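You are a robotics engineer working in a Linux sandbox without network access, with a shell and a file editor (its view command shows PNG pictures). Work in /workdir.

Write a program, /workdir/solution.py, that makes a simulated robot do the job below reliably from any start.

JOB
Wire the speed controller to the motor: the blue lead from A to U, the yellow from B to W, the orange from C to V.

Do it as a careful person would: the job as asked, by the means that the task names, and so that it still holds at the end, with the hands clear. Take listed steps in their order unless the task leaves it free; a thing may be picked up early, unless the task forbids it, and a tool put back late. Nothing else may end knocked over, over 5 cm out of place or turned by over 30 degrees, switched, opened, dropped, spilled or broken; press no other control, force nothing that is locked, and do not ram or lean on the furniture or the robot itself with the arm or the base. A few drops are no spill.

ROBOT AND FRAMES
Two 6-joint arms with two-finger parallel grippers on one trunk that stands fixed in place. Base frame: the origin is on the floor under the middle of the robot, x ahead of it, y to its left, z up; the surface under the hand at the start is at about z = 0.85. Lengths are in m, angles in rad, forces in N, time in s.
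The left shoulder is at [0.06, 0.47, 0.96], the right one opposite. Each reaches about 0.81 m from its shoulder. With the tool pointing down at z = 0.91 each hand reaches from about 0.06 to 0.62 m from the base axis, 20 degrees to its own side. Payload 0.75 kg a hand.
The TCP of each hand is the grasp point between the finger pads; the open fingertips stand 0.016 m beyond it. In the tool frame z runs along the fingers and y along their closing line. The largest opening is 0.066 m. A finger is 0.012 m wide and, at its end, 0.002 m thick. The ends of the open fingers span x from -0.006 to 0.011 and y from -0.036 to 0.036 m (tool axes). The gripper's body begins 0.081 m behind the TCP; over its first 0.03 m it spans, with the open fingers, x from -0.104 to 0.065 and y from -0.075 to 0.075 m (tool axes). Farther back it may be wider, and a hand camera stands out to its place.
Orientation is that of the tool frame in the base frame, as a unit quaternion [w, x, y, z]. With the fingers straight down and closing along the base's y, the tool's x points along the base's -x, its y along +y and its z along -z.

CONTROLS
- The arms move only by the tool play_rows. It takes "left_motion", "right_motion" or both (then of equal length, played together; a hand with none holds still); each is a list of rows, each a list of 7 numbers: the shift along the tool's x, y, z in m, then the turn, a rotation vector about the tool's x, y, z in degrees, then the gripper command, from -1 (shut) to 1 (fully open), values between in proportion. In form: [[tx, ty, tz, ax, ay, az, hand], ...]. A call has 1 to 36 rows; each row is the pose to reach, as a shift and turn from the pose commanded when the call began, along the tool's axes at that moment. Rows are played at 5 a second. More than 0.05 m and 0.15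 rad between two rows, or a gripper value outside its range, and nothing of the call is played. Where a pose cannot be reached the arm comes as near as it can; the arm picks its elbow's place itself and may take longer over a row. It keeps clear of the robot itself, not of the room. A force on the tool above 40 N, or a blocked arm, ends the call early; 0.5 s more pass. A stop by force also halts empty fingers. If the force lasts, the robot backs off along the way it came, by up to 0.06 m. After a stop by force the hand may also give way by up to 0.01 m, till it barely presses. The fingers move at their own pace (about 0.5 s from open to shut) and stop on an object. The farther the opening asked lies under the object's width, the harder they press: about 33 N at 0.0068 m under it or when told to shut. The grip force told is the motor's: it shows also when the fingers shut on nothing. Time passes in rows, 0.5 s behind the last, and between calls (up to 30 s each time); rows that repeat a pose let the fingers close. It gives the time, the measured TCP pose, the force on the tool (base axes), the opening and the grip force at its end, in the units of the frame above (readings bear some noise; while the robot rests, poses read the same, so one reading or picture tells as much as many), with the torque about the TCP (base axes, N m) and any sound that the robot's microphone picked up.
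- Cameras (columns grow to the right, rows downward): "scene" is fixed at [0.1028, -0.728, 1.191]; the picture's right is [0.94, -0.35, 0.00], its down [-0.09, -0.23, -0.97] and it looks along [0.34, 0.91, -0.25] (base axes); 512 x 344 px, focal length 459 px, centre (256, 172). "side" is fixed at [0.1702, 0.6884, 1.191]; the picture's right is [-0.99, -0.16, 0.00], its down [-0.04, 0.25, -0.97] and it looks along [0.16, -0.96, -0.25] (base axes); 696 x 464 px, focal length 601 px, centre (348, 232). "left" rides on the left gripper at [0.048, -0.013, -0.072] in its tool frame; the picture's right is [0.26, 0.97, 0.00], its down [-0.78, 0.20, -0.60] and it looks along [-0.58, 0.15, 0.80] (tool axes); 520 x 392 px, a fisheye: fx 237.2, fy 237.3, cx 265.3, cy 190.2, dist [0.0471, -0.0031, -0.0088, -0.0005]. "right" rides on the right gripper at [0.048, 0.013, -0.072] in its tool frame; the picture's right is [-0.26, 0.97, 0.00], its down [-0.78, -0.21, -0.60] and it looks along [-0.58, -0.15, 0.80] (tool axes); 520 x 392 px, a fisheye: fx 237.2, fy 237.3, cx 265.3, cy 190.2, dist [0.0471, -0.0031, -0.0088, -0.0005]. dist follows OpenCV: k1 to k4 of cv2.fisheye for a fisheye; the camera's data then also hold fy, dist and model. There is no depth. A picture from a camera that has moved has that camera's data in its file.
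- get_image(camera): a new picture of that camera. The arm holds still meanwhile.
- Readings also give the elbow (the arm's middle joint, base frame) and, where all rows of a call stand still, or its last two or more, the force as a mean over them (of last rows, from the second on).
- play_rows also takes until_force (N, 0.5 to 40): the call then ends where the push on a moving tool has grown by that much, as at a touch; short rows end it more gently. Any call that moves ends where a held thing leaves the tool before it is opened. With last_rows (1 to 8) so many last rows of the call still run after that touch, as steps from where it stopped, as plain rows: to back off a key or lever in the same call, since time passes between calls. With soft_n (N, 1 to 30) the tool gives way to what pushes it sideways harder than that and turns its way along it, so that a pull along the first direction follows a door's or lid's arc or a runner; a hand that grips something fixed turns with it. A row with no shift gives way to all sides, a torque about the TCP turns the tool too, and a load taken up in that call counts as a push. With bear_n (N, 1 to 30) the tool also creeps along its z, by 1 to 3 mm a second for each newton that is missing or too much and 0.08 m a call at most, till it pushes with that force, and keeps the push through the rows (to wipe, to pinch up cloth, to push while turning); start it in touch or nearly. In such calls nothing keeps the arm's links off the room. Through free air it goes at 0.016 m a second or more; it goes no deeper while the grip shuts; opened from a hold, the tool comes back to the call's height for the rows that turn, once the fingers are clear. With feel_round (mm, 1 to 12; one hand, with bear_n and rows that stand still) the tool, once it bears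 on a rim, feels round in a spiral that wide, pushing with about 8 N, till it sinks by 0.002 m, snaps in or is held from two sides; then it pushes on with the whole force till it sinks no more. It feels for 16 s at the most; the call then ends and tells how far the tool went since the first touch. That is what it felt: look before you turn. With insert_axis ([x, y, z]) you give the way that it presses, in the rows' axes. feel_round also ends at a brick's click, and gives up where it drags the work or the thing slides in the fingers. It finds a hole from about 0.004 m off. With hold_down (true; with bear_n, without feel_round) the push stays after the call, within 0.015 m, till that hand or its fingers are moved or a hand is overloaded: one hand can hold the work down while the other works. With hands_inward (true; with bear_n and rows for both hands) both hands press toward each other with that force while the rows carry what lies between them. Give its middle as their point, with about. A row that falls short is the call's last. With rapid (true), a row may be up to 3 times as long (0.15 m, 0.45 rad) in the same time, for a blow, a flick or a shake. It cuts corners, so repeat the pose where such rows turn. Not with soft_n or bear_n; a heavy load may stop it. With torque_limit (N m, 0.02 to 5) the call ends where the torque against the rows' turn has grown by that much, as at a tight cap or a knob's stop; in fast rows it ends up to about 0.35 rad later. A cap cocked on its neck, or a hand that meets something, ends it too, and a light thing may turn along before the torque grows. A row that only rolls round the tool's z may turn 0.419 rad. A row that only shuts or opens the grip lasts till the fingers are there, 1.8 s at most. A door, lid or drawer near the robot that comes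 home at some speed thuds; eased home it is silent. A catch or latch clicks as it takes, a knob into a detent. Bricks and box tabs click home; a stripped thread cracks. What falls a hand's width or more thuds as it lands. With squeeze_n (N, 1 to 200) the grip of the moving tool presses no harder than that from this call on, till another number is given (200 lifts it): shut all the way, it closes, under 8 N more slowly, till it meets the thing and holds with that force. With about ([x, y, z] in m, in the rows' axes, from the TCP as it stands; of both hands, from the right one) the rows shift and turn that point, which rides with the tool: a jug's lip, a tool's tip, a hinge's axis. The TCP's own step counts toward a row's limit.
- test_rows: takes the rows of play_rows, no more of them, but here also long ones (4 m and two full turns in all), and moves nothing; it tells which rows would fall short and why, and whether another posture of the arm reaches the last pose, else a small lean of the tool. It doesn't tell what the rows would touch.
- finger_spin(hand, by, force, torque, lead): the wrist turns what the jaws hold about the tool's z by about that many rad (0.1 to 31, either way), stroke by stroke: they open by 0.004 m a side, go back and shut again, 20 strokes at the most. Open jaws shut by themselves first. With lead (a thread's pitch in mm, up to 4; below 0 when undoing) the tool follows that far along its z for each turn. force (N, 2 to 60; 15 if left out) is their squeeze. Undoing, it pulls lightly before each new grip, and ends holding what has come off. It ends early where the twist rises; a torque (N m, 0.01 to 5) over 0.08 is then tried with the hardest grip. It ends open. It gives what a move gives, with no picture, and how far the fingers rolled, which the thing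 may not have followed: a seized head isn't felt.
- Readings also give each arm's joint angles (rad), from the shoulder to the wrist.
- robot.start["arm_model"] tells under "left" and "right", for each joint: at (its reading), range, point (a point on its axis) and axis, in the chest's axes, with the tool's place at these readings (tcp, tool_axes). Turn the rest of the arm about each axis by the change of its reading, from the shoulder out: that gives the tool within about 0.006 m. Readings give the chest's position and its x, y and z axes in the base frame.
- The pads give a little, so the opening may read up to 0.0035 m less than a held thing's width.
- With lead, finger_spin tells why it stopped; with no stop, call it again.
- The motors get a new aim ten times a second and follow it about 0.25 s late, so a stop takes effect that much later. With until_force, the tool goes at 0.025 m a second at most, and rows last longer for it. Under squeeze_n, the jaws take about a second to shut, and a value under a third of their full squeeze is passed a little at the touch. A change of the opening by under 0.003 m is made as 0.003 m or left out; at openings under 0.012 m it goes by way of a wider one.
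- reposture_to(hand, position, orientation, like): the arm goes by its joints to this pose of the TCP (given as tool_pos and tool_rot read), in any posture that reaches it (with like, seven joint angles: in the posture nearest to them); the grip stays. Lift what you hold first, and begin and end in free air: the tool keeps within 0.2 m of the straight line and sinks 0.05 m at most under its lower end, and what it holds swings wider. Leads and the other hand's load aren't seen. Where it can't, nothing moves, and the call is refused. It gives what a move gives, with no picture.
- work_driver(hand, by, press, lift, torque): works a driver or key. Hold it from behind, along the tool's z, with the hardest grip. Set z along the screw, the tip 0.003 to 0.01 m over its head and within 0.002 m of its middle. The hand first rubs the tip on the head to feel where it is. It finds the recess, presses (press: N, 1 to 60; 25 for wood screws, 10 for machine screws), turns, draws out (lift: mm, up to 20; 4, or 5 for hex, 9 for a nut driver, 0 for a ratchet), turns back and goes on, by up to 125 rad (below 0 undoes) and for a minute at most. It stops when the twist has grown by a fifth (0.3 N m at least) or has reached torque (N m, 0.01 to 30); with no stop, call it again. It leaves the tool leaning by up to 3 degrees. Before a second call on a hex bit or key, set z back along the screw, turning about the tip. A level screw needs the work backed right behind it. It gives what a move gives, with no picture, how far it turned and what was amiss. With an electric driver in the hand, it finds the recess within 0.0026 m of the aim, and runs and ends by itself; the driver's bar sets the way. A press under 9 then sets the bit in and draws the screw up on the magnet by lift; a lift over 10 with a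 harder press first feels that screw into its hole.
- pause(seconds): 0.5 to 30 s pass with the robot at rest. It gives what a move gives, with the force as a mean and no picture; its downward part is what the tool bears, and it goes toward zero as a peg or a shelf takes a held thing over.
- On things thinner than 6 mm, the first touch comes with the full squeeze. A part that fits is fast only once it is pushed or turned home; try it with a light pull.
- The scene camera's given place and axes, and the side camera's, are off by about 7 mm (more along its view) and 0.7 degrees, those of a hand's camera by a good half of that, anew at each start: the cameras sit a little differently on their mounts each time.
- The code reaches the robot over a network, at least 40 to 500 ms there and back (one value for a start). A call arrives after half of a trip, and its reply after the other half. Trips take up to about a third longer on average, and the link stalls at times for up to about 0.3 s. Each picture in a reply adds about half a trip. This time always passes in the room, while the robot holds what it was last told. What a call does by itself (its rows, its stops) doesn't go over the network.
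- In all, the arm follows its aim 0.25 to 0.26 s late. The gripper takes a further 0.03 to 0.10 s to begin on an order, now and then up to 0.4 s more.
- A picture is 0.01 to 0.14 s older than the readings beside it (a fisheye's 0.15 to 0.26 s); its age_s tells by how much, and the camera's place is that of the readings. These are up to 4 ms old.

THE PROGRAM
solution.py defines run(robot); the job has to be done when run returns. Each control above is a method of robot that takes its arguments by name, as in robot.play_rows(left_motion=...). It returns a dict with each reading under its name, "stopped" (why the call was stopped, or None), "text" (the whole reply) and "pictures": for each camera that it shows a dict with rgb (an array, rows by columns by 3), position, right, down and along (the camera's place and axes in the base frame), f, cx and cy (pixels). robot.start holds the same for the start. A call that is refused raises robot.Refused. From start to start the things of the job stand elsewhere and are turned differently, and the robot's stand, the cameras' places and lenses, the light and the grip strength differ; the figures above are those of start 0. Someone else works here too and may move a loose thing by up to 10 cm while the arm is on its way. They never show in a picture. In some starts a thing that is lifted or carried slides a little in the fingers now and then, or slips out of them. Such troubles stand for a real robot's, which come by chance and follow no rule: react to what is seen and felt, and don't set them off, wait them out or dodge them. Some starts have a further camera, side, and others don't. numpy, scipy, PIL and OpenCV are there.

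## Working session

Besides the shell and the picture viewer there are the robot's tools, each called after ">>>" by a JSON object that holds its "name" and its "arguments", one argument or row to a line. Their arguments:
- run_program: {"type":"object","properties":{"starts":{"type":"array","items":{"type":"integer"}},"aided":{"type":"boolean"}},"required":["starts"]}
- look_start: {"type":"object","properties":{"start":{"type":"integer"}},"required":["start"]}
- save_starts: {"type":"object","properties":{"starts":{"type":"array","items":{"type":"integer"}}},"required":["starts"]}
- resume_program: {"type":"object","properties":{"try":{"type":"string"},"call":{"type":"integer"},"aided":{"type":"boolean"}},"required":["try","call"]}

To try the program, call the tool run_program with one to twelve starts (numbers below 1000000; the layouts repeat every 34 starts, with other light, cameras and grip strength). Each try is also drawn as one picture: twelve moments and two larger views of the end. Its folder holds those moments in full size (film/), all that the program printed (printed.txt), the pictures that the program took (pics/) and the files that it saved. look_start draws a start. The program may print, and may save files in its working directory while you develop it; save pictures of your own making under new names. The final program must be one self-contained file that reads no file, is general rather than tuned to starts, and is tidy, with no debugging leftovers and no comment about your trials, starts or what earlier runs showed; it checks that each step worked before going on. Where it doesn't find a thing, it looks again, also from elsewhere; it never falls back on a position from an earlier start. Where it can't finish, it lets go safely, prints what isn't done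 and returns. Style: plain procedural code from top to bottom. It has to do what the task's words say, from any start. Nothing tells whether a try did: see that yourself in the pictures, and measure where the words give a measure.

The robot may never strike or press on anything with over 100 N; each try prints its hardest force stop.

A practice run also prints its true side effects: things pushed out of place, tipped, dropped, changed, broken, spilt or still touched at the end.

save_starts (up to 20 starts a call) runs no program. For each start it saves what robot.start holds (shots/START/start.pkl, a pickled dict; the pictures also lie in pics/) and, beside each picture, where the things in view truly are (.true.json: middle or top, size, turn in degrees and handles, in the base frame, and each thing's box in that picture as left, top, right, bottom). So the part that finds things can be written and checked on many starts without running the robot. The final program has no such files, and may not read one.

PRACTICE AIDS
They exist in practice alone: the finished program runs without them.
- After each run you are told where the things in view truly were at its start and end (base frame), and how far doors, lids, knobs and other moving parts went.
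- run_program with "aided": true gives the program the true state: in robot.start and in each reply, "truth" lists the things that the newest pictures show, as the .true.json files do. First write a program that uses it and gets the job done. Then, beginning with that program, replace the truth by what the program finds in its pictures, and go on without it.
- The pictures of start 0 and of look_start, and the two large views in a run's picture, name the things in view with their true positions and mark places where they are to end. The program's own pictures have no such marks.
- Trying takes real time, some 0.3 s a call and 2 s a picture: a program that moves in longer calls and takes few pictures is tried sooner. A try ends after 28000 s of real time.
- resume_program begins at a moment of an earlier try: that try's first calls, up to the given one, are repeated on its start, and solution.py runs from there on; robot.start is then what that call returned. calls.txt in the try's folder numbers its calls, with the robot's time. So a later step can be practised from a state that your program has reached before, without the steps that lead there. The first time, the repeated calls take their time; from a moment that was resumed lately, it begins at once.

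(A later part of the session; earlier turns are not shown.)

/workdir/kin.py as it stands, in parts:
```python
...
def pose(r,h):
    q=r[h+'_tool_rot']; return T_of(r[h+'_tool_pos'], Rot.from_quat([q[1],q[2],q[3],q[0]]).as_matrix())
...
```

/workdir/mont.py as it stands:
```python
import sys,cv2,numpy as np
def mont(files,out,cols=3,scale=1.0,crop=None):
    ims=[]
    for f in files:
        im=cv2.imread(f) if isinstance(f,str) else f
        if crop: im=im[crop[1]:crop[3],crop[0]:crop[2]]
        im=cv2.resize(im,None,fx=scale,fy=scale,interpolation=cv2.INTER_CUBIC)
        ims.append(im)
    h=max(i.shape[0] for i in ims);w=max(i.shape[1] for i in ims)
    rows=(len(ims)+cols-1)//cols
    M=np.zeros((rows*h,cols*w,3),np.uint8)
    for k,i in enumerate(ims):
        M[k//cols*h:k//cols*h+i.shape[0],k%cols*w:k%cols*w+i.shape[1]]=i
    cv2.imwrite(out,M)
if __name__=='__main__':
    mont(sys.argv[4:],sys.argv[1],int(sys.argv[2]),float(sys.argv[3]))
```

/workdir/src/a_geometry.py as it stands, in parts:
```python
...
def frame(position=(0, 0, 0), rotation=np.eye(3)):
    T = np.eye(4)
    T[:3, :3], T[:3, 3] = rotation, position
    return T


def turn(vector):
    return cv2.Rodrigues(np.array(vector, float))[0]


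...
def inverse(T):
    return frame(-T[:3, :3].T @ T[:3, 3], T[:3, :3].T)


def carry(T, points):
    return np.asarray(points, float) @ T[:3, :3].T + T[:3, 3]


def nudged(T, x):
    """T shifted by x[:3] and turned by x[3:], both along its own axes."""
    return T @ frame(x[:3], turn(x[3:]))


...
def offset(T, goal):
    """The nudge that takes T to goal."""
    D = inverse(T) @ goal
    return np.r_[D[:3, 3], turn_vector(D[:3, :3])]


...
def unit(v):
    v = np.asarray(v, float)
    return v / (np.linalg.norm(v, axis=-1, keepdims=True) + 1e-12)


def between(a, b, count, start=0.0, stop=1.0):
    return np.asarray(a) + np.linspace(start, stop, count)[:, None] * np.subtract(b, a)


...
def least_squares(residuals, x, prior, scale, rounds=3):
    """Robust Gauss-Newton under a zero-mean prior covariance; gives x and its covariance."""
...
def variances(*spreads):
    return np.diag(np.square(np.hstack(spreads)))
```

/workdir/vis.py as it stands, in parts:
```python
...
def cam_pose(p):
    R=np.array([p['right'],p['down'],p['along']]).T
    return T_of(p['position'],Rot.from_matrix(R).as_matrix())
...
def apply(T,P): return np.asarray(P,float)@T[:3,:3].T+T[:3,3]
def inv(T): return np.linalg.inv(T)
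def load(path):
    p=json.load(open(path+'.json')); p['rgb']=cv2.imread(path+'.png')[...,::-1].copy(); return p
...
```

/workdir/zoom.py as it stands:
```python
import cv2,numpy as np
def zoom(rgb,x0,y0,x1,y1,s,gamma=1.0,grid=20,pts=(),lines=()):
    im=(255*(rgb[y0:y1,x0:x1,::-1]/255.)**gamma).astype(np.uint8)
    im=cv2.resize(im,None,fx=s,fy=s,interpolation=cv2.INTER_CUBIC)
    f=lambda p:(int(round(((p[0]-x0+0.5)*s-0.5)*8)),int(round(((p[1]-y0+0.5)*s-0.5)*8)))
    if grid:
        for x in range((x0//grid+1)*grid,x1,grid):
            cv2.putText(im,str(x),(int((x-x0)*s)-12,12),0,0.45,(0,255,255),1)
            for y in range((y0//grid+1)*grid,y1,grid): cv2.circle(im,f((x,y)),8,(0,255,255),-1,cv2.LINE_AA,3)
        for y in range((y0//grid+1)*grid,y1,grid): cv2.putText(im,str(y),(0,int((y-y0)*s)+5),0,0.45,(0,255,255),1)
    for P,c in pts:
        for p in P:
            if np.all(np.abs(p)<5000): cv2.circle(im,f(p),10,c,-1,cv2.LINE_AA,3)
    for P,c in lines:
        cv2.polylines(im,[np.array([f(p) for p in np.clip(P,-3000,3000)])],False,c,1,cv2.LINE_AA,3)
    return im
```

View /workdir/v/a.png

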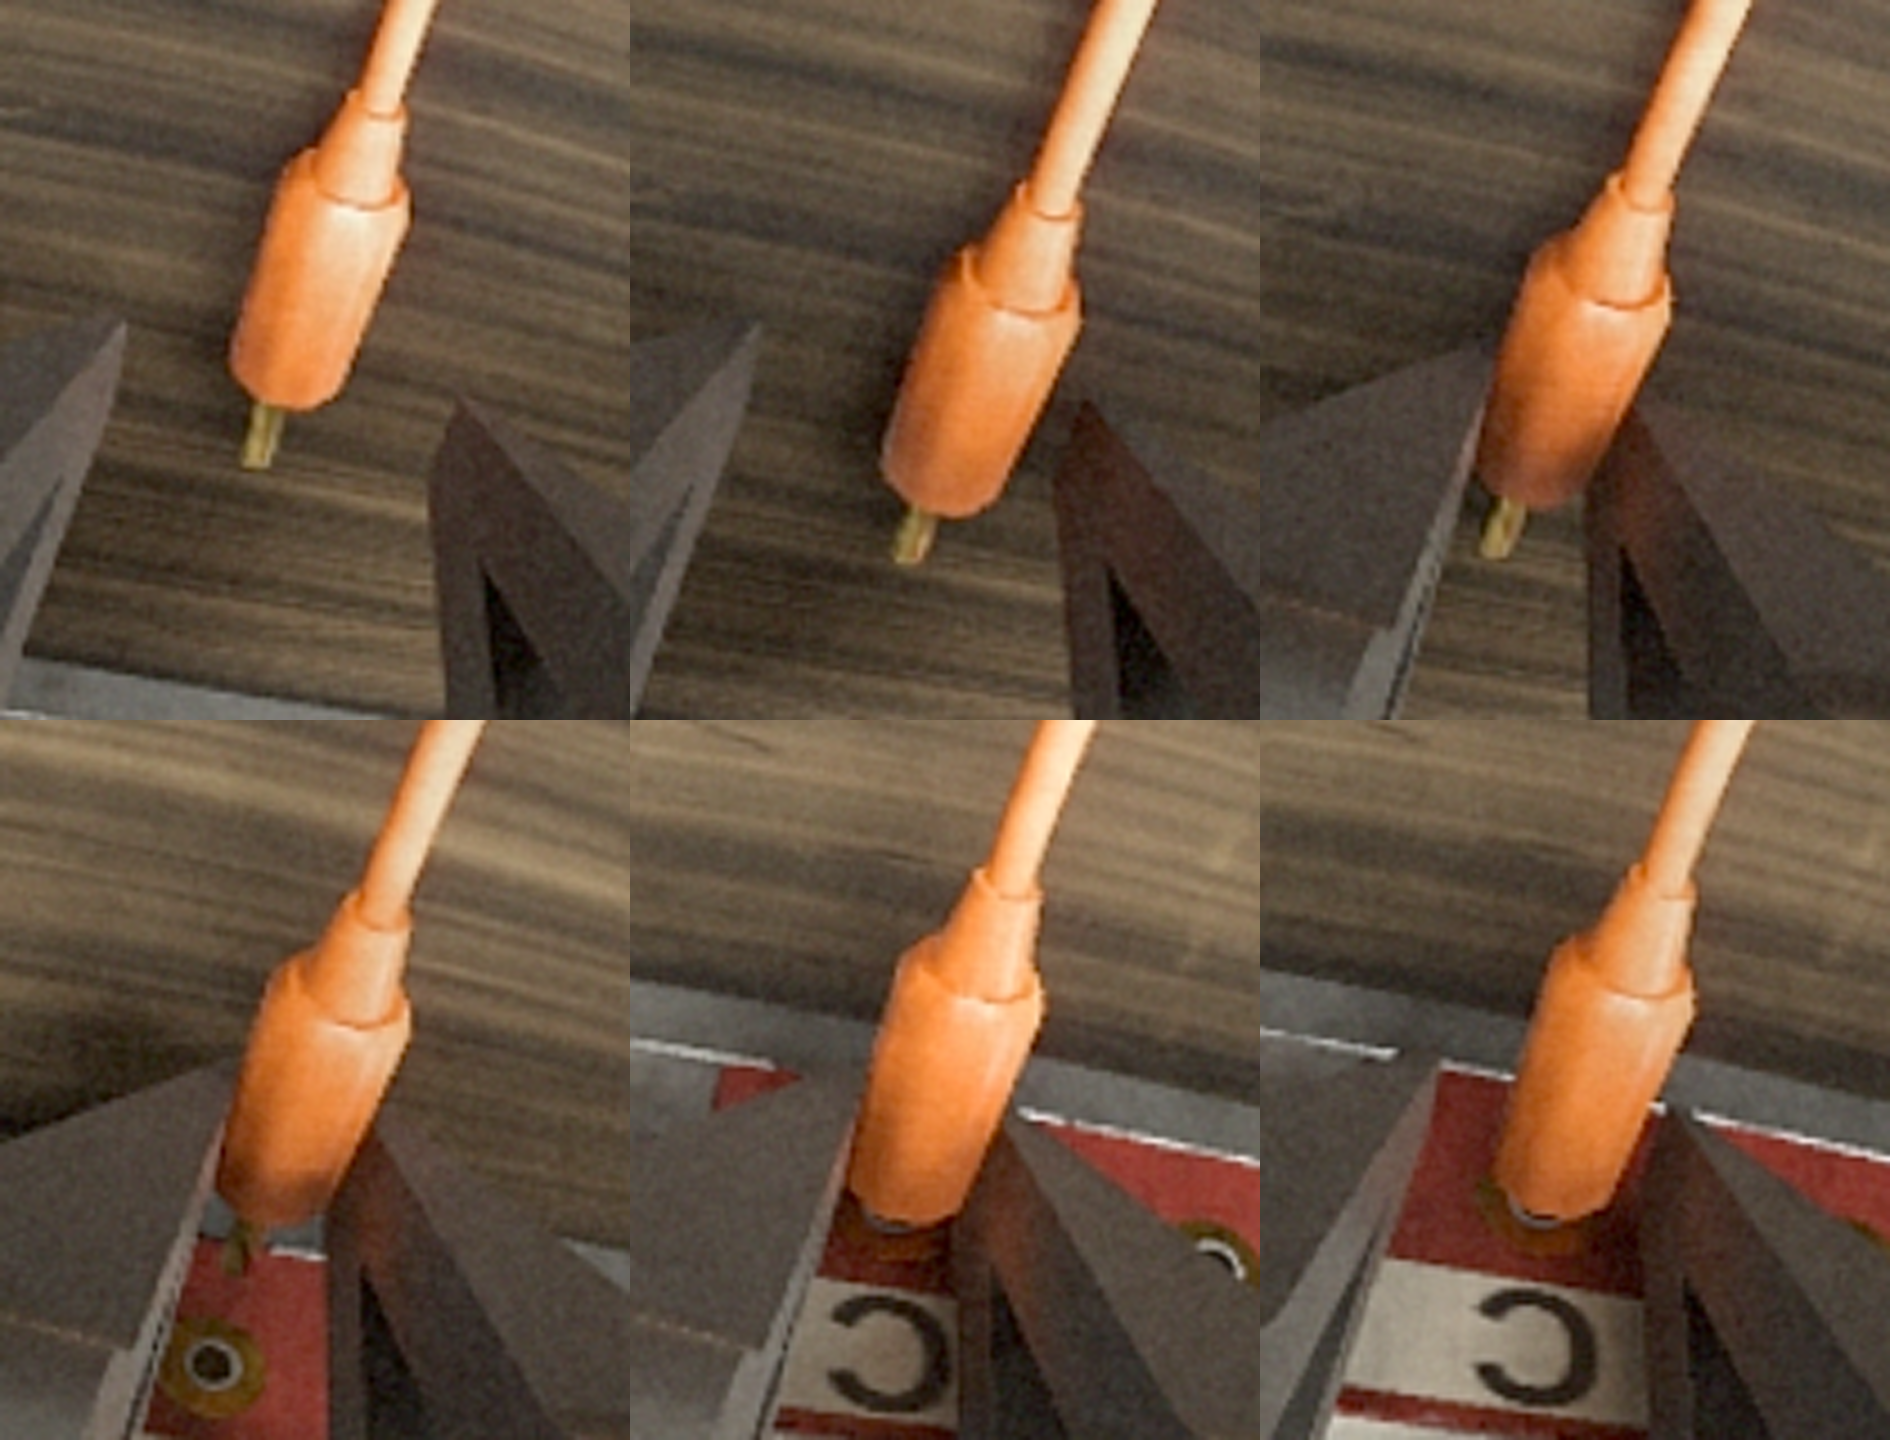

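```bash
cd /workdir/src && cat > b_pictures.py <<'E'
# ------------------------------------------------------------------ pictures

HUES = {"blue": (200, 240), "yellow": (37, 66), "orange": (13, 33), "red": (-20, 12)}
CONTRASTS = {"blue": (-1, 0, 1), "yellow": (0.5, 0.5, -1), "orange": (1, 0, -1), "red": (1, -1, 0)}

# Outline of one finger in the tool frame, y counted outward from the pad.
TIP_BACK, TIP_FRONT = np.array([0.0051, 0.0006, 0.0218]), np.array([-0.0042, -0.0001, 0.0193])
ROOT_FRONT, KNUCKLE = np.array([-0.0319, 0.0077, -0.055]), np.array([0.0149, 0.0237, -0.0293])
FINGER_BULGE = KNUCKLE + np.array([[0.004, 0, -0.002], [0.01, 0.004, -0.008], [0.02, 0.05, -0.02],
                                   [0, 0.07, -0.06], [-0.03, 0.03, -0.085]])
FINGER_OUTLINES = ([ROOT_FRONT, TIP_FRONT, TIP_BACK, KNUCKLE, *FINGER_BULGE],
                   [ROOT_FRONT, TIP_FRONT, TIP_BACK, (0.018, 0.006, -0.05)])


def blur(image, sigma):
    return cv2.GaussianBlur(image.astype(np.float32), (0, 0), sigma)


def ramp(value, low, high):
    return np.clip((value - low) / (high - low), 0, 1).astype(np.float32)


def sample(field, pixels, outside=0.0):
    return map_coordinates(field, [pixels[..., 1], pixels[..., 0]], order=1, cval=outside)


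def camera_pose(picture):
    axes = np.array([picture["right"], picture["down"], picture["along"]]).T
    return frame(picture["position"], Rotation.from_matrix(axes).as_matrix())


def project(view, points):
    """Fisheye pixels of points that are given in the camera's frame."""
    x, y, z = points[..., 0], points[..., 1], points[..., 2]
    r = np.hypot(x, y) + 1e-12
    angle, k = np.arctan2(r, z), view["dist"]
    s = np.minimum(angle * angle, 2)
    scale = angle * (1 + s * (k[0] + s * (k[1] + s * (k[2] + s * k[3])))) / r
    return np.stack([view["cx"] + view["f"] * x * scale, view["cy"] + view["fy"] * y * scale], -1)


def prepare(picture, gains):
    """A picture together with the colour maps that the searches use."""
    view = dict(picture)
    rgb = blur(picture["rgb"], 0.6) * np.float32(gains) / 255
    hue, saturation, value = cv2.split(cv2.cvtColor(rgb, cv2.COLOR_RGB2HSV))
    hue = (hue + 60) % 360 - 60
    for name, (low, high) in HUES.items():
        bright = ramp(value, 0.1, 0.2) if name == "red" else ramp(value, 0.28, 0.48)
        view[name] = ramp(hue, low - 3, low + 3) * ramp(-hue, -high - 3, -high + 3) * ramp(saturation, 0.45, 0.6) * bright
    view["pale"] = ramp(rgb.min(2), 0.2, 0.36) * ramp(rgb[..., 0] - rgb[..., 2], -0.12, -0.04) * ramp(-saturation, -0.62, -0.5)
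    view["colour"], view["hidden"] = rgb, np.zeros(hue.shape, np.float32)
    return view


def finger_points(points, side, opening):
    return (np.asarray(points, float) + opening / 2 * Y) * (1, side, 1)


def outline_mask(view, T, corners):
    """The pixels inside a ring of corners that T takes into the camera's frame."""
    path = np.vstack([between(a, b, 12) for a, b in zip(corners, np.roll(corners, -1, 0))])
    mask = np.zeros(view["hidden"].shape, np.uint8)
    return cv2.fillPoly(mask, [np.round(project(view, carry(T, path))).astype(np.int32)], 1)


def hand_mask(view, mount, opening):
    """The pixels that show the hand itself or lie outside the lens."""
    rows, columns = np.indices(view["hidden"].shape)
    mask = np.hypot(columns - view["cx"], rows - view["cy"]) > 1.07 * view["f"]
    for side in (-1, 1):
        for outline in FINGER_OUTLINES:
            mask |= outline_mask(view, inverse(mount), finger_points(outline, side, opening)) > 0
    return mask.astype(np.float32)


def match_edges(view, T, points, along, outward, field, reach, least):
    """Rows (point, normal, pixel) for the edge points at which the field falls outward within reach."""
    pixels = project(view, carry(T, points))
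    normals = unit(project(view, carry(T, points + 1e-4 * along)) - pixels)[:, ::-1] * (1, -1)
    normals *= np.sign(((project(view, carry(T, points + 1e-4 * outward)) - pixels) * normals).sum(1))[:, None]
    steps = np.arange(-reach - 1.25, reach + 1.3, 0.25)
    profile = sample(field, pixels[:, None] + steps[None, :, None] * normals[:, None])
    fall, steps = profile[:, :-10] - profile[:, 10:], steps[5:-5]
    best = np.argmax(fall * (1 - 0.3 * (steps / reach) ** 2), 1)
    peak = fall[np.arange(len(best)), best]
    weight = np.maximum(fall - 0.6 * peak[:, None], 0) * (np.abs(steps - steps[best, None]) < 2.1) + 1e-12
    found = pixels + (weight @ steps / weight.sum(1))[:, None] * normals
    good = (peak > least) & (best > 0) & (best < len(steps) - 1)
    for step in (-2.5, 2.5):
        good &= sample(view["hidden"], found + step * normals, 1.0) < 0.1
    return np.hstack([points, normals, found])[good]


def misfit(view, T, rows):
    return ((project(view, carry(T, rows[:, :3])) - rows[:, 5:7]) * rows[:, 3:5]).sum(1)


def match_fingers(view, mount, reach):
    """Rows that tie the fingers' outlines to a picture with a light background."""
    darkness = -np.log(view["colour"].max(2) + 0.12) if reach > 5 else -view["colour"].max(2)
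    rows = []
    for side in (-1, 1):
        knuckle, back, front, root = finger_points([KNUCKLE, TIP_BACK, TIP_FRONT, ROOT_FRONT], side, view["opening"])
        edges = [(knuckle, back, between(knuckle, back, 14, 0.2, 0.93), X)]
        if side * mount[1, 3] < 0 or view["opening"] > 0.05:
            edges += [(back, front, between(back, front, 4, 0.25, 0.75), Z - side * Y),
                      (front, root, between(front, root, 16, 0.06, 0.95), -side * Y)]
        for a, b, points, outward in edges:
            rows.append(match_edges(view, inverse(mount), points, unit(b - a), outward, darkness, reach, 0.1))
    return np.vstack(rows)


def fit_mount(views, mount):
    """Where the camera sits on the hand, and the share of outline points that agree."""
    x = np.zeros(6)
    for reach in (22, 14, 8, 4, 3):
        matches = [match_fingers(view, nudged(mount, x), reach) for view in views]
        residuals = lambda x: np.hstack([misfit(v, inverse(nudged(mount, x)), m) for v, m in zip(views, matches)]) / 0.5
        x, _ = least_squares(residuals, x, variances([0.004] * 3, [0.007] * 3), reach / 1.5)
    return nudged(mount, x), (np.abs(residuals(x)) < 2).sum() / (55 * len(views))


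E
cat > c_stand.py <<'E'
# ------------------------------------------------------------------ the test stand
# Its frame: origin on the bench under the middle of the socket faces, x into them, y to the left, z up.

SOCKETS = {name: np.array([0, y, 0.032]) for name, y in zip("ABCUVW", (0.122, 0.086, 0.05, -0.05, -0.086, -0.122))}
INNER, OUTER, FOOT, TOP, BLOCK_DEPTH = 0.0308, 0.1412, 0.0141, 0.058, 0.0225
LABEL_LOW, LABEL_HIGH = 0.0416, 0.0563

# Straight edges: the two ends, the outward side, and the mix of red, green and blue that falls there.
STAND_EDGES = [
    ((0, INNER, LABEL_LOW), (0, OUTER, LABEL_LOW), -Z, (0, 1, 0)),
    ((0, INNER, LABEL_HIGH), (0, OUTER, LABEL_HIGH), Z, (0, 1, 0)),
    ((0.022, INNER, TOP), (0.022, OUTER, TOP), X, (0, 1, 0)),
    ((0, INNER, FOOT), (0, OUTER, FOOT), -Z, CONTRASTS["red"]),
    ((0, INNER, FOOT), (0, INNER, LABEL_LOW), -Y, CONTRASTS["red"]),
    ((0, OUTER, FOOT), (0, OUTER, LABEL_LOW), Y, CONTRASTS["red"]),
    ((0, -INNER, FOOT), (0, -OUTER, FOOT), -Z, (1, 0, 0)),
    ((BLOCK_DEPTH, -INNER, TOP), (BLOCK_DEPTH, -OUTER, TOP), X, (1, 0, 0)),
    ((0, -INNER, FOOT), (0, -INNER, TOP), Y, (1, 0, 0)),
    ((0, -OUTER, FOOT), (0, -OUTER, TOP), -Y, (1, 0, 0))]


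def stand_patches():
    """Points on and round the stand, each with how much red and how much pale speak for it there."""
    rows = [(*centre, -2, -2) for centre in SOCKETS.values()]
    for y in np.arange(0.036, 0.14, 0.009):
        rows += [(0, y, 0.019, 1, -1), (0, y, 0.024, 1, -1), (0, y, 0.039, 0.5, -0.5), (0, -y, 0.019, -1, 1),
                 (0, -y, 0.024, -1, 1), (0, -y, 0.040, -1, 1), (0.034, -y, TOP, -0.5, -0.5)]
        for side in (-y, y):
            rows += [(0, side, 0.046, -1, 1), (0, side, 0.054, -1, 1), (0.01, side, TOP, -1, 1),
                     (0, side, 0.008, -1, -1), (-0.012, side, 0, -1, -1)]
    for z in np.arange(0.016, 0.054, 0.005):
        rows += [(0, y, z, -1, -1) for y in (-0.152, -0.145, -0.018, 0.018, 0.145, 0.152)]
    return np.array(rows)


STAND_PATCHES = stand_patches()


def patch_values(view, field, poses, points):
    """The field at these points for each of many poses, nought where they are hidden."""
    poses, points = poses.astype(np.float32), points.astype(np.float32)
    pixels = project(view, points @ poses[:, :3, :3].transpose(0, 2, 1) + poses[:, None, :3, 3])
    return cv2.remap(field * (1 - view["hidden"]), pixels.astype(np.float32), None, cv2.INTER_LINEAR)


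def stand_scores(view, poses, smooth):
    """How well the stand's colours fit at each pose in the camera: 1 for a perfect view of all of it."""
    fields = {3: blur(view["red"], smooth), 4: blur(view["pale"], smooth)}
    total = sum(patch_values(view, field, poses, STAND_PATCHES[:, :3]) @ STAND_PATCHES[:, k] for k, field in fields.items())
    return total / np.maximum(STAND_PATCHES[:, 3:], 0).sum()


def frames(x):
    poses = np.tile(np.eye(4), (len(x), 1, 1))
    poses[:, :3, 3], poses[:, :3, :3] = x[:, :3], Rotation.from_rotvec(x[:, 3:]).as_matrix()
    return poses


def search(score, prior, counts):
    """The nudge with the best score(nudges, smooth), by random search in a shrinking cloud."""
    random, root = np.random.default_rng(0), np.linalg.cholesky(prior)
    seeds = np.zeros((1, 6))
    for count, size, smooth in zip(counts, (1.3, 0.4, 0.25, 0.12, 0.06), (3, 2.5, 2, 1.5, 1)):
        z = np.vstack([seeds, seeds[random.integers(len(seeds), size=count)] + size * random.normal(size=(count, 6))])
        scores = score(z @ root.T, smooth)
        order = np.argsort(0.004 * (z ** 2).sum(1) - scores)
        seeds = z[order[:15]]
    return root @ seeds[0], scores[order[0]]


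def match_socket(view, T, centre, reach):
    """The pixel at which a socket shows, searched within reach (m) on its face, or None."""
    cell, half = 0.00025, 30
    span = half + int(reach / cell)
    across, up = np.meshgrid(*[np.arange(-span, span + 1) * cell] * 2)
    pixels = project(view, carry(T, centre + np.stack([0 * up, across, up], -1)))
    shown, patch = sample(view["hidden"], pixels, 1.0) < 0.1, sample(view["colour"][..., 0], pixels)
    radius = np.hypot(across, up)[span - half:span + half + 1, span - half:span + half + 1]
    pattern = np.select([radius < 0.0022, radius < 0.0032, radius < 0.0041, radius < 0.0062], [0.05, 0.85, 0.1, 0.45], 1.0)
    pixel_size, disc = np.linalg.norm(carry(T, centre)) / view["f"] / cell, np.float32(radius < 0.0075)
    best, found = 0.6, None
    for soft in (0.8, 1.4):
        scores = cv2.matchTemplate(patch, blur(pattern, soft * pixel_size), cv2.TM_CCOEFF_NORMED, mask=disc)
        scores = np.nan_to_num(scores, posinf=0, neginf=0)
        row, column = np.unravel_index(scores.argmax(), scores.shape)
        inside = 0 < min(row, column) and max(row, column) < len(scores) - 1
        whole = shown[row:row + 2 * half + 1, column:column + 2 * half + 1][radius < 0.0062].mean() > 0.97
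        if inside and whole and scores[row, column] > best:
            fine = [(a - c) / (2 * (a - 2 * b + c) - 1e-9) for a, b, c in
                    (scores[row, column - 1:column + 2], scores[row - 1:row + 2, column])]
            spot = centre + cell * np.array([0, column + fine[0] + half - span, row + fine[1] + half - span])
            best, found = scores[row, column], project(view, carry(T, spot))
    return found


def match_stand(view, T, reach, taken):
    """Rows that tie the stand's edges and free sockets to the picture, and how many might have."""
    eye, rows, possible = inverse(T)[:3, 3], [np.zeros((0, 7))], 0
    for a, b, outward, mix in STAND_EDGES:
        if outward[1] and (eye - a) @ outward > -0.003 or outward[0] and eye[2] < TOP + 0.03:
            continue
        count = int(np.linalg.norm(np.subtract(b, a)) / 0.005)
        points = between(a, b, count, 0.6 / count, 1 - 0.6 / count)
        possible += (sample(view["hidden"], project(view, carry(T, points)), 1.0) < 0.1).sum()
        field = view["colour"] @ np.float32(mix)
        rows.append(match_edges(view, T, points, unit(np.subtract(b, a)), outward, field, reach, 0.06))
    for name, centre in SOCKETS.items():
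        pixel = None if name in taken else match_socket(view, T, centre, 0.0007 * reach + 0.0005)
        if pixel is not None:
            rows.append([[*centre, 2.5, 0, *pixel], [*centre, 0, 2.5, *pixel]])
    return np.vstack(rows), possible


def fit_stand(view, guess, prior, x, taken):
    """Refines the nudge x of the stand's guessed pose in the camera.

    Gives it with its covariance, the number of points that agree and the number that might have."""
    for reach in (7, 4, 2.5, 2):
        rows, possible = match_stand(view, nudged(guess, x), reach, taken)
        residuals = lambda x: misfit(view, nudged(guess, x), rows) / 0.7
        x, covariance = least_squares(residuals, x, prior, reach / 1.4)
    return x, covariance, (np.abs(residuals(x)) < 1.5).sum(), possible


E
cat > d_plugs.py <<'E'
# ------------------------------------------------------------------ plugs
# A plug's frame: origin in the middle of the shoulder that meets the socket, x along the pin.

PIN, BODY, RADIUS = 0.015, 0.024, 0.006
CONE, CONE_WIDE, CONE_NARROW = 0.010, 0.0042, 0.0027


def plug_outline(eye):
    """Points of the plug's outline as seen from eye, with the outline's direction and outward side at each."""
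    facing, distance = np.arctan2(eye[2], eye[1]), np.hypot(eye[1], eye[2])
    ring = lambda angle: np.array([0, np.cos(facing + angle), np.sin(facing + angle)])
    rows = []
    for side in (-1, 1):
        for x0, r0, x1, r1, count in ((0, RADIUS, -BODY, RADIUS, 12), (-BODY, CONE_WIDE, -BODY - CONE, CONE_NARROW, 4)):
            grazing = ring(side * np.arccos(np.clip((r0 + (r1 - r0) / (x1 - x0) * (eye[0] - x0)) / distance, -1, 1)))
            a, b = x0 * X + r0 * grazing, x1 * X + r1 * grazing
            rows += [(*p, *unit(b - a), *grazing) for p in between(a, b, count, 0.35 if x0 else 0.06, 0.92)]
        for x, outward, angles in ((0, X, (0.1, 0.3, 0.5, 0.7, 0.9, 1.1)), (-BODY, -X, (0.95, 1.15))):
            for angle in angles:
                angle = side * (np.pi - angle if (eye[0] - x) * outward[0] > 0 else angle)
                rows.append((*(x * X + RADIUS * ring(angle)), *ring(angle + np.pi / 2), *outward))
    return np.split(np.array(rows), 3, 1)


def match_plug(view, colour, plug, reach):
    T = inverse(view["eye"]) @ plug
    field = view["colour"] @ np.float32(CONTRASTS[colour])
    unmasked = dict(view, hidden=0 * view["hidden"])
    rows = match_edges(unmasked, T, *plug_outline(inverse(T)[:3, 3]), field, reach, 0.06)
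    return rows[sample(field, rows[:, 5:7] - 2.5 * rows[:, 3:5]) > 0.2]


def fit_plug(views, colour, guess, prior, x=np.zeros(6), reaches=(6, 4, 2.5, 2)):
    """The plug's pose from its outline in one or more views, its covariance and the share of points that agree."""
    for reach in reaches:
        matches = [(view, match_plug(view, colour, nudged(guess, x), reach)) for view in views]
        residuals = lambda x: np.hstack([misfit(v, inverse(v["eye"]) @ nudged(guess, x), m) for v, m in matches]) / 0.7
        x, covariance = least_squares(residuals, x, prior, reach / 1.4)
    return nudged(guess, x), covariance, (np.abs(residuals(x)) < 1.5).sum() / (48 * len(views))


E
cd /workdir && cat > build.py <<'E'
import glob
src=''.join(open(f).read() for f in sorted(glob.glob('/workdir/src/*.py')))
open('/workdir/sol.py','w').write(src.rstrip()+'\n')
E
python3 build.py && cat > t1.py <<'E'
import pickle,time
import sol
from sol import *
import kin
from zoom import zoom
from mont import mont
np.set_printoptions(linewidth=200,precision=2,suppress=True)
OUT=[]
for s in [0,7,12]:
  LOG,st,P=pickle.load(open(f'runs/006_start{s}/log.pkl','rb'))
  sp=pickle.load(open(f'shots/{s}/start.pkl','rb'))
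  tr=[t for t in st['truth'] if t['name']=='motor test stand'][0]
  S=frame(tr['centre']*np.array([1,1,0])+[0,0,.85],turn([0,0,np.radians(tr['yaw']+90)]))@frame([-0.031,0,0])
  for h in ['left','right']:
    m0=inverse(kin.pose(sp,h))@camera_pose(sp['pictures'][h])
    W=[dict(prepare(e['p'],np.ones(3)),opening=e['r'][h+'_grip_width']) for e in P if e['tag']=='wall' and e['cam']==h]
    t=time.time(); m,ok=fit_mount(W,m0); print(s,h,offset(m0,m)*1000,ok,time.time()-t)
    w=W[0]['colour'][250:330,230:300].reshape(-1,3); w=np.median(w,0); print(w); 
    for e in P:
        if e['tag']!='stand' or e['cam']!=h: continue
        v=prepare(e['p'],np.ones(3)); v['hidden']=hand_mask(v,m,0.066)
        g=inverse(kin.pose(e['r'],h)@m)@S; pr=variances([.006]*3,[.05]*3)
        t=time.time()
        x,sc=search(lambda x,sm:stand_scores(v,g@frames(x),sm),pr,(4000,2000,1500,1000,800)); t1=time.time()-t
        x,C,n,pos=fit_stand(v,g,pr,x,()); 
        print('   ',x[:3]*1000,np.degrees(x[3:]),round(sc,2),n,pos,np.sqrt(np.diag(C))*1000,round(t1,2),round(time.time()-t-t1,2))
        if n>0.6*pos and n>50: OUT.append(dict(s=s,h=h,p=e['p'],eye=S@inverse(nudged(g,x)),m=m,truth=e['truth'],rd=kin.pose(e['r'],h),r=e['r']))
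pickle.dump(OUT,open('t1.pkl','wb'))
E
python3 t1.py > t1.txt; head -32 t1.txt; grep -A1 'left\|right' t1.txt | tail -12
```

```text
0 left [ 0.89 -0.24 -2.26 -0.06  8.28 -4.71] 0.9454545454545454 0.16568732261657715
[0.39 0.38 0.33]
    [-6.58 -4.5  -3.29] [-1.85  1.58 -1.02] 0.54 70 65 [ 0.58  0.32  0.72 12.48 10.36 10.26] 0.21 0.15
    [-4.55  1.15 -5.52] [-1.3   1.94  0.16] 0.45 106 103 [0.96 0.22 0.89 8.27 7.16 9.28] 0.17 0.15
    [-1.07 -0.12 -4.51] [-1.51  1.96 -0.24] 0.41 58 59 [ 0.55  0.26  0.36  7.53  9.22 10.76] 0.18 0.15
    [-1.12  1.91 -3.07] [-1.31  2.34  0.55] 0.46 88 89 [0.65 0.2  0.54 5.52 4.9  7.08] 0.18 0.14
    [ 4.2   1.46 -0.24] [-1.45  1.56  0.84] 0.84 132 127 [0.24 0.17 0.12 1.01 4.58 1.7 ] 0.19 0.14
    [ 0.98  0.41 -1.4 ] [-1.48  2.03  0.51] 0.44 92 87 [0.67 0.22 0.37 4.31 5.37 8.01] 0.17 0.15
    [ 2.83  0.07 -1.42] [-0.87  2.27  1.18] 0.33 58 61 [0.81 1.21 0.37 4.41 7.39 7.76] 0.2 0.14
    [ 0.34  1.15 -2.4 ] [-0.88  2.77  0.87] 0.43 57 51 [ 1.15  0.28  0.59  4.14 11.77  7.19] 0.17 0.13
    [ 0.92  6.95 -8.26] [-0.45  1.82  0.64] 0.44 78 76 [ 0.84  0.27  0.28  3.83  9.48 11.69] 0.16 0.14
    [-2.55 -0.88 -4.11] [-0.88  0.89  0.95] 0.59 76 69 [ 0.75  0.48  0.41  3.57 14.76  5.74] 0.17 0.14
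    [-1.99  5.83 -7.84] [-0.77  2.    1.14] 0.17 41 41 [ 1.46  0.23  1.    8.09 12.45 12.74] 0.17 0.14
    [-6.68 -2.26 -6.7 ] [-0.64  1.79  0.73] 0.42 95 93 [ 1.56  0.41  1.67 16.04  8.06 15.73] 0.17 0.14
0 right [ -0.99  -2.51   2.32   0.92 -10.31  -2.56] 0.9696969696969697 0.16448450088500977
[0.54 0.52 0.48]
    [ 5.87 -0.8  -2.35] [-2.83 -3.45  0.36] 0.56 91 90 [ 0.63  0.3   0.76 11.22  7.99  9.46] 0.19 0.14
    [ 2.02  0.13 -3.87] [-1.63 -0.85  1.63] 0.5 71 70 [ 1.04  0.24  0.87  8.85 14.73  9.95] 0.17 0.14
    [ 4.51  2.72 -3.68] [-1.52 -2.51  1.78] 0.41 63 63 [0.46 0.18 0.28 3.8  9.91 4.97] 0.15 0.14
    [ 3.   -1.86 -6.98] [-2.47 -1.14  1.11] 0.52 57 61 [ 0.64  0.19  0.55  5.78 10.53  6.21] 0.15 0.14
    [-0.64  1.59 -6.72] [-1.68 -2.19  2.21] 0.84 135 140 [0.22 0.11 0.1  1.15 5.52 1.54] 0.16 0.14
    [-2.52  0.79 -6.78] [-2.2  -0.52  1.79] 0.45 49 43 [ 0.76  0.27  0.4   4.91 11.04  8.76] 0.16 0.14
    [ 2.82  2.33 -4.08] [-1.54 -2.87  1.88] 0.48 76 80 [0.44 0.17 0.22 2.39 6.64 3.94] 0.16 0.14
    [ 6.73  4.45 -1.97] [-1.69 -2.63  2.18] 0.45 97 93 [0.85 0.32 0.42 3.89 5.78 7.14] 0.16 0.16
    [ 5.37  3.84 -0.09] [-1.82 -2.63  1.02] 0.51 68 64 [ 0.69  0.19  0.18  3.53 10.35 11.09] 0.18 0.15
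    [-0.45  5.67 -4.65] [-1.55 -4.51  1.84] 0.52 106 101 [ 0.91  0.56  0.5   4.32 10.99  6.52] 0.18 0.16
    [-2.1  11.28 -2.96] [-2.07 -0.27  1.77] 0.19 18 27 [ 2.4   1.16  1.44 25.93 48.8  35.24] 0.17 0.16
    [ 0.82 -0.5  -4.38] [-0.82 -0.46  2.33] 0.5 66 63 [ 1.17  0.29  1.08 11.6  14.74 11.98] 0.17 0.16
7 left [ 0.76 -0.17 -0.3   1.62 10.   -0.61] 0.9696969696969697 0.1781015396118164
[0.39 0.34 0.29]
    [-8.97 -5.49 -5.8 ] [-3.46  1.56  4.66] 0.54 70 66 [ 0.6   0.32  0.75 12.46 10.16  9.87] 0.19 0.16
    [ 0.7  -2.78 -2.21] [-3.56 -0.21  4.98] 0.45 101 98 [ 1.09  0.25  0.96  9.41  7.09 11.06] 0.18 0.15
--
7 left [ 0.76 -0.17 -0.3   1.62 10.   -0.61] 0.9696969696969697 0.1781015396118164
[0.39 0.34 0.29]
--
7 right [ 6.5   3.49  5.17 -2.07 -5.29  2.81] 0.9696969696969697 0.1683495044708252
[0.6  0.6  0.58]
--
12 left [ 0.35 -2.02 -2.41  0.58 -2.5  -1.47] 0.9636363636363636 0.16305780410766602
[0.3  0.29 0.25]
--
12 right [  4.04   2.62  -3.11  -3.7  -10.84  -3.96] 0.9696969696969697 0.16394472122192383
[0.57 0.57 0.53]
```

```bash
cd /workdir && cat > t2.py <<'E'
import pickle,time
import sol
from sol import *
from zoom import zoom
from mont import mont
from scipy.optimize import least_squares as ls
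np.set_printoptions(linewidth=200,precision=2,suppress=True)
OUT=pickle.load(open('t1.pkl','rb')); print(len(OUT))
D=[]
for o in OUT:
    v=prepare(o['p'],np.ones(3)); v['eye']=o['eye']; v['hidden']=hand_mask(v,o['m'],0.066)
    for t in o['truth']:
        if 'plug' not in t['name']: continue
        col=t['name'].split()[0]
        g=frame(t['centre'],turn([0,0,np.radians(t['yaw']+90)]))@frame([0.0095,0,0])
        px=project(v,carry(inverse(v['eye'])@g,[[0.002,0,0],[-0.036,0,0]])); d=np.linalg.norm(g[:3,3]-v['eye'][:3,3])
        if d>0.19 or sample(v['hidden'],px,1).max()>0: continue
        p,C,sh=fit_plug([v],col,g,variances([.004,.004,.0015],[1e-4,1e-3,.1]))
        if sh>0.7: D.append(dict(v=v,col=col,g=g,p=p,d=d,s=o['s'],h=o['h'],sh=sh))
print(len(D),np.mean([d['sh'] for d in D]))
for s in [0,7,12]:
  for h in ['left','right']:
    for col in ['blue','yellow','orange']:
        E=np.array([offset(d['g'],d['p']) for d in D if d['s']==s and d['h']==h and d['col']==col])
        if len(E): print(s,h,col,len(E),E[:,:3].mean(0)*1000,E[:,:3].std(0)*1000,np.degrees(E[:,5]).mean().round(1),np.degrees(E[:,5]).std().round(1))
# residual by part, in mm
R={}
for d in D:
    rows=match_plug(d['v'],d['col'],d['p'],3); r=-misfit(d['v'],inverse(d['v']['eye'])@d['p'],rows)*d['d']/237*1000
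    for q,e in zip(rows,r): R.setdefault(round(q[0]*1000,1),[]).append(e)
for k in sorted(R): print(k,len(R[k]),np.median(R[k]).round(2),np.std(R[k]).round(2))
ims=[]
for d in sorted(D,key=lambda d:d['d'])[:30:2]:
    v=d['v'];T=inverse(v['eye'])@d['p']; px=project(v,carry(T,plug_outline(inverse(T)[:3,3])[0])); c=px.mean(0).astype(int); c=np.clip(c,[50,50],[470,340])
    ims.append(zoom(v['rgb'],c[0]-50,c[1]-50,c[0]+50,c[1]+50,3.8,0.7,0,[(px,(255,255,255)),(project(v,carry(T,[[PIN,0,0]])),(0,0,255))]))
mont(ims,'v/a.png',5)
E
python3 t2.py
```

```text
57
72 0.9742476851851853
0 left blue 2 [ 1.98 -1.52 -0.39] [1.3  1.75 0.24] 0.4 1.0
0 left yellow 7 [0.03 1.18 0.55] [1.36 1.04 1.58] 0.1 0.6
0 left orange 8 [0.65 0.45 1.02] [1.07 1.25 0.92] 0.8 0.5
0 right blue 6 [1.31 0.64 1.96] [1.38 0.62 1.12] 0.3 0.6
0 right yellow 3 [ 2.12  4.07 -1.29] [1.91 1.45 1.37] 0.9 0.6
0 right orange 6 [0.95 1.49 1.49] [1.91 2.83 2.38] 0.7 0.3
7 left blue 2 [0.14 0.13 0.95] [0.22 0.28 0.05] -0.1 0.2
7 left yellow 7 [-1.14  0.16  2.62] [0.88 0.93 1.1 ] 0.3 0.7
7 left orange 7 [ 0.76 -0.33  2.95] [1.52 1.62 0.68] 1.3 1.3
7 right blue 1 [-0.79 -0.03  2.84] [0. 0. 0.] -0.1 0.0
7 right orange 5 [0.9  1.03 3.12] [2.69 2.47 1.88] 0.7 1.1
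12 left blue 3 [ 0.95 -0.37  2.25] [0.61 1.76 0.65] 1.6 1.5
12 left yellow 2 [ 0.48 -0.1   3.49] [0.65 0.33 0.49] 0.4 0.2
12 left orange 8 [-0.37 -0.02  2.43] [0.49 0.74 0.84] -0.0 0.7
12 right blue 1 [ 2.03 -1.13 -0.41] [0. 0. 0.] 1.1 0.0
12 right orange 4 [ 0.15 -0.82  1.8 ] [1.27 0.68 1.95] 0.4 0.3
-33.2 144 -0.3 0.28
-31.3 144 -0.07 0.23
-29.4 144 -0.05 0.22
-27.5 144 0.06 0.3
-24.0 285 0.23 0.56
-22.1 144 0.14 0.25
-20.2 144 0.17 0.24
-18.3 144 0.16 0.24
-16.5 144 0.16 0.23
-14.6 144 0.13 0.23
-12.7 144 0.13 0.23
-10.8 144 0.14 0.23
-8.9 144 0.14 0.24
-7.1 144 0.12 0.24
-5.2 144 0.11 0.25
-3.3 144 0.1 0.26
-1.4 144 0.05 0.27
0.0 864 0.01 0.23
```

View /workdir/v/a.png

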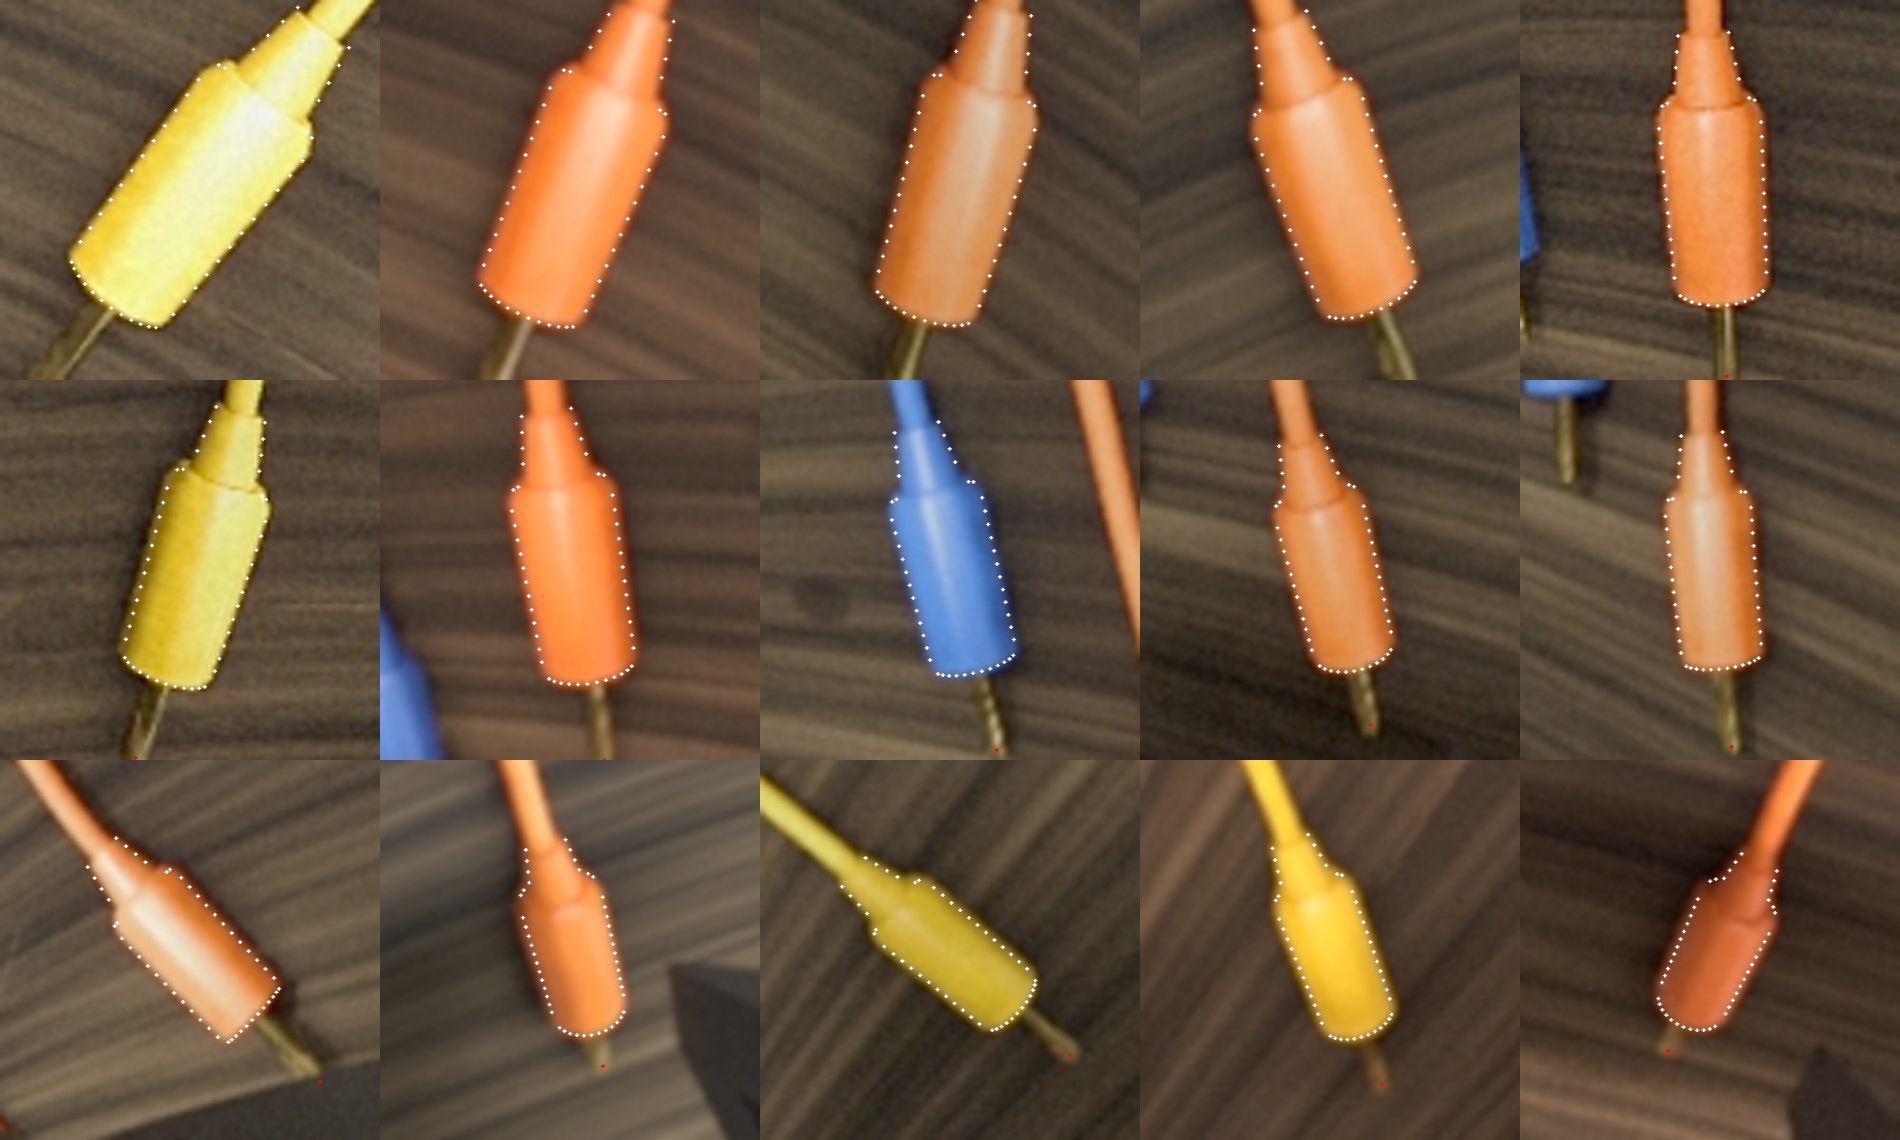

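```bash
cd /workdir && sed -i 's/^PIN, BODY, RADIUS = .*/PIN, BODY, RADIUS = 0.015, 0.0242, 0.00625/; s/^CONE, CONE_WIDE, CONE_NARROW = .*/CONE, CONE_WIDE, CONE_NARROW = 0.0093, 0.0045, 0.0027/' src/d_plugs.py && python3 - <<'E'
import pickle,cv2,numpy as np
from zoom import zoom
from mont import mont
from vis import *
LOG,st,P=pickle.load(open('runs/007_start0/log.pkl','rb'))
e=P[17]; p=e['p']; T=inv(cam_pose(p))@pose(e['r'],'left')
box=lambda z:[[-.104,-.075,z],[.065,-.075,z],[.065,.075,z],[-.104,.075,z],[-.104,-.075,z]]
a=zoom(p['rgb'],150,200,450,392,3.2,0.5,0,lines=[(project(p,apply(T,box(-0.081))),(0,255,0))])
ims=[a]
for s,c,h,w in [(0,'side','left',(180,0,480,230)),(0,'scene','right',(100,0,340,170)),(3,'side','left',None),(5,'side','left',None),(9,'side','left',None)]:
    d=pickle.load(open(f'shots/{s}/start.pkl','rb'))
    if c not in d['pictures']: continue
    p=d['pictures'][c]; T=inv(cam_pose(p))@pose(d,h); u=project(p,apply(T,[0,0,-0.08])).astype(int)
    w=(max(0,u[0]-130),max(0,u[1]-110),u[0]+130,max(0,u[1]-110)+200)
    ims.append(zoom(p['rgb'],*w,3.2,0.5,0,lines=[(project(p,apply(T,box(-0.081))),(0,255,0)),(project(p,apply(T,[[0,0,0],[0,0,-0.2]])),(0,0,255))]))
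mont(ims[:4],'v/a.png',2)
E
```

```text
(no output)
```

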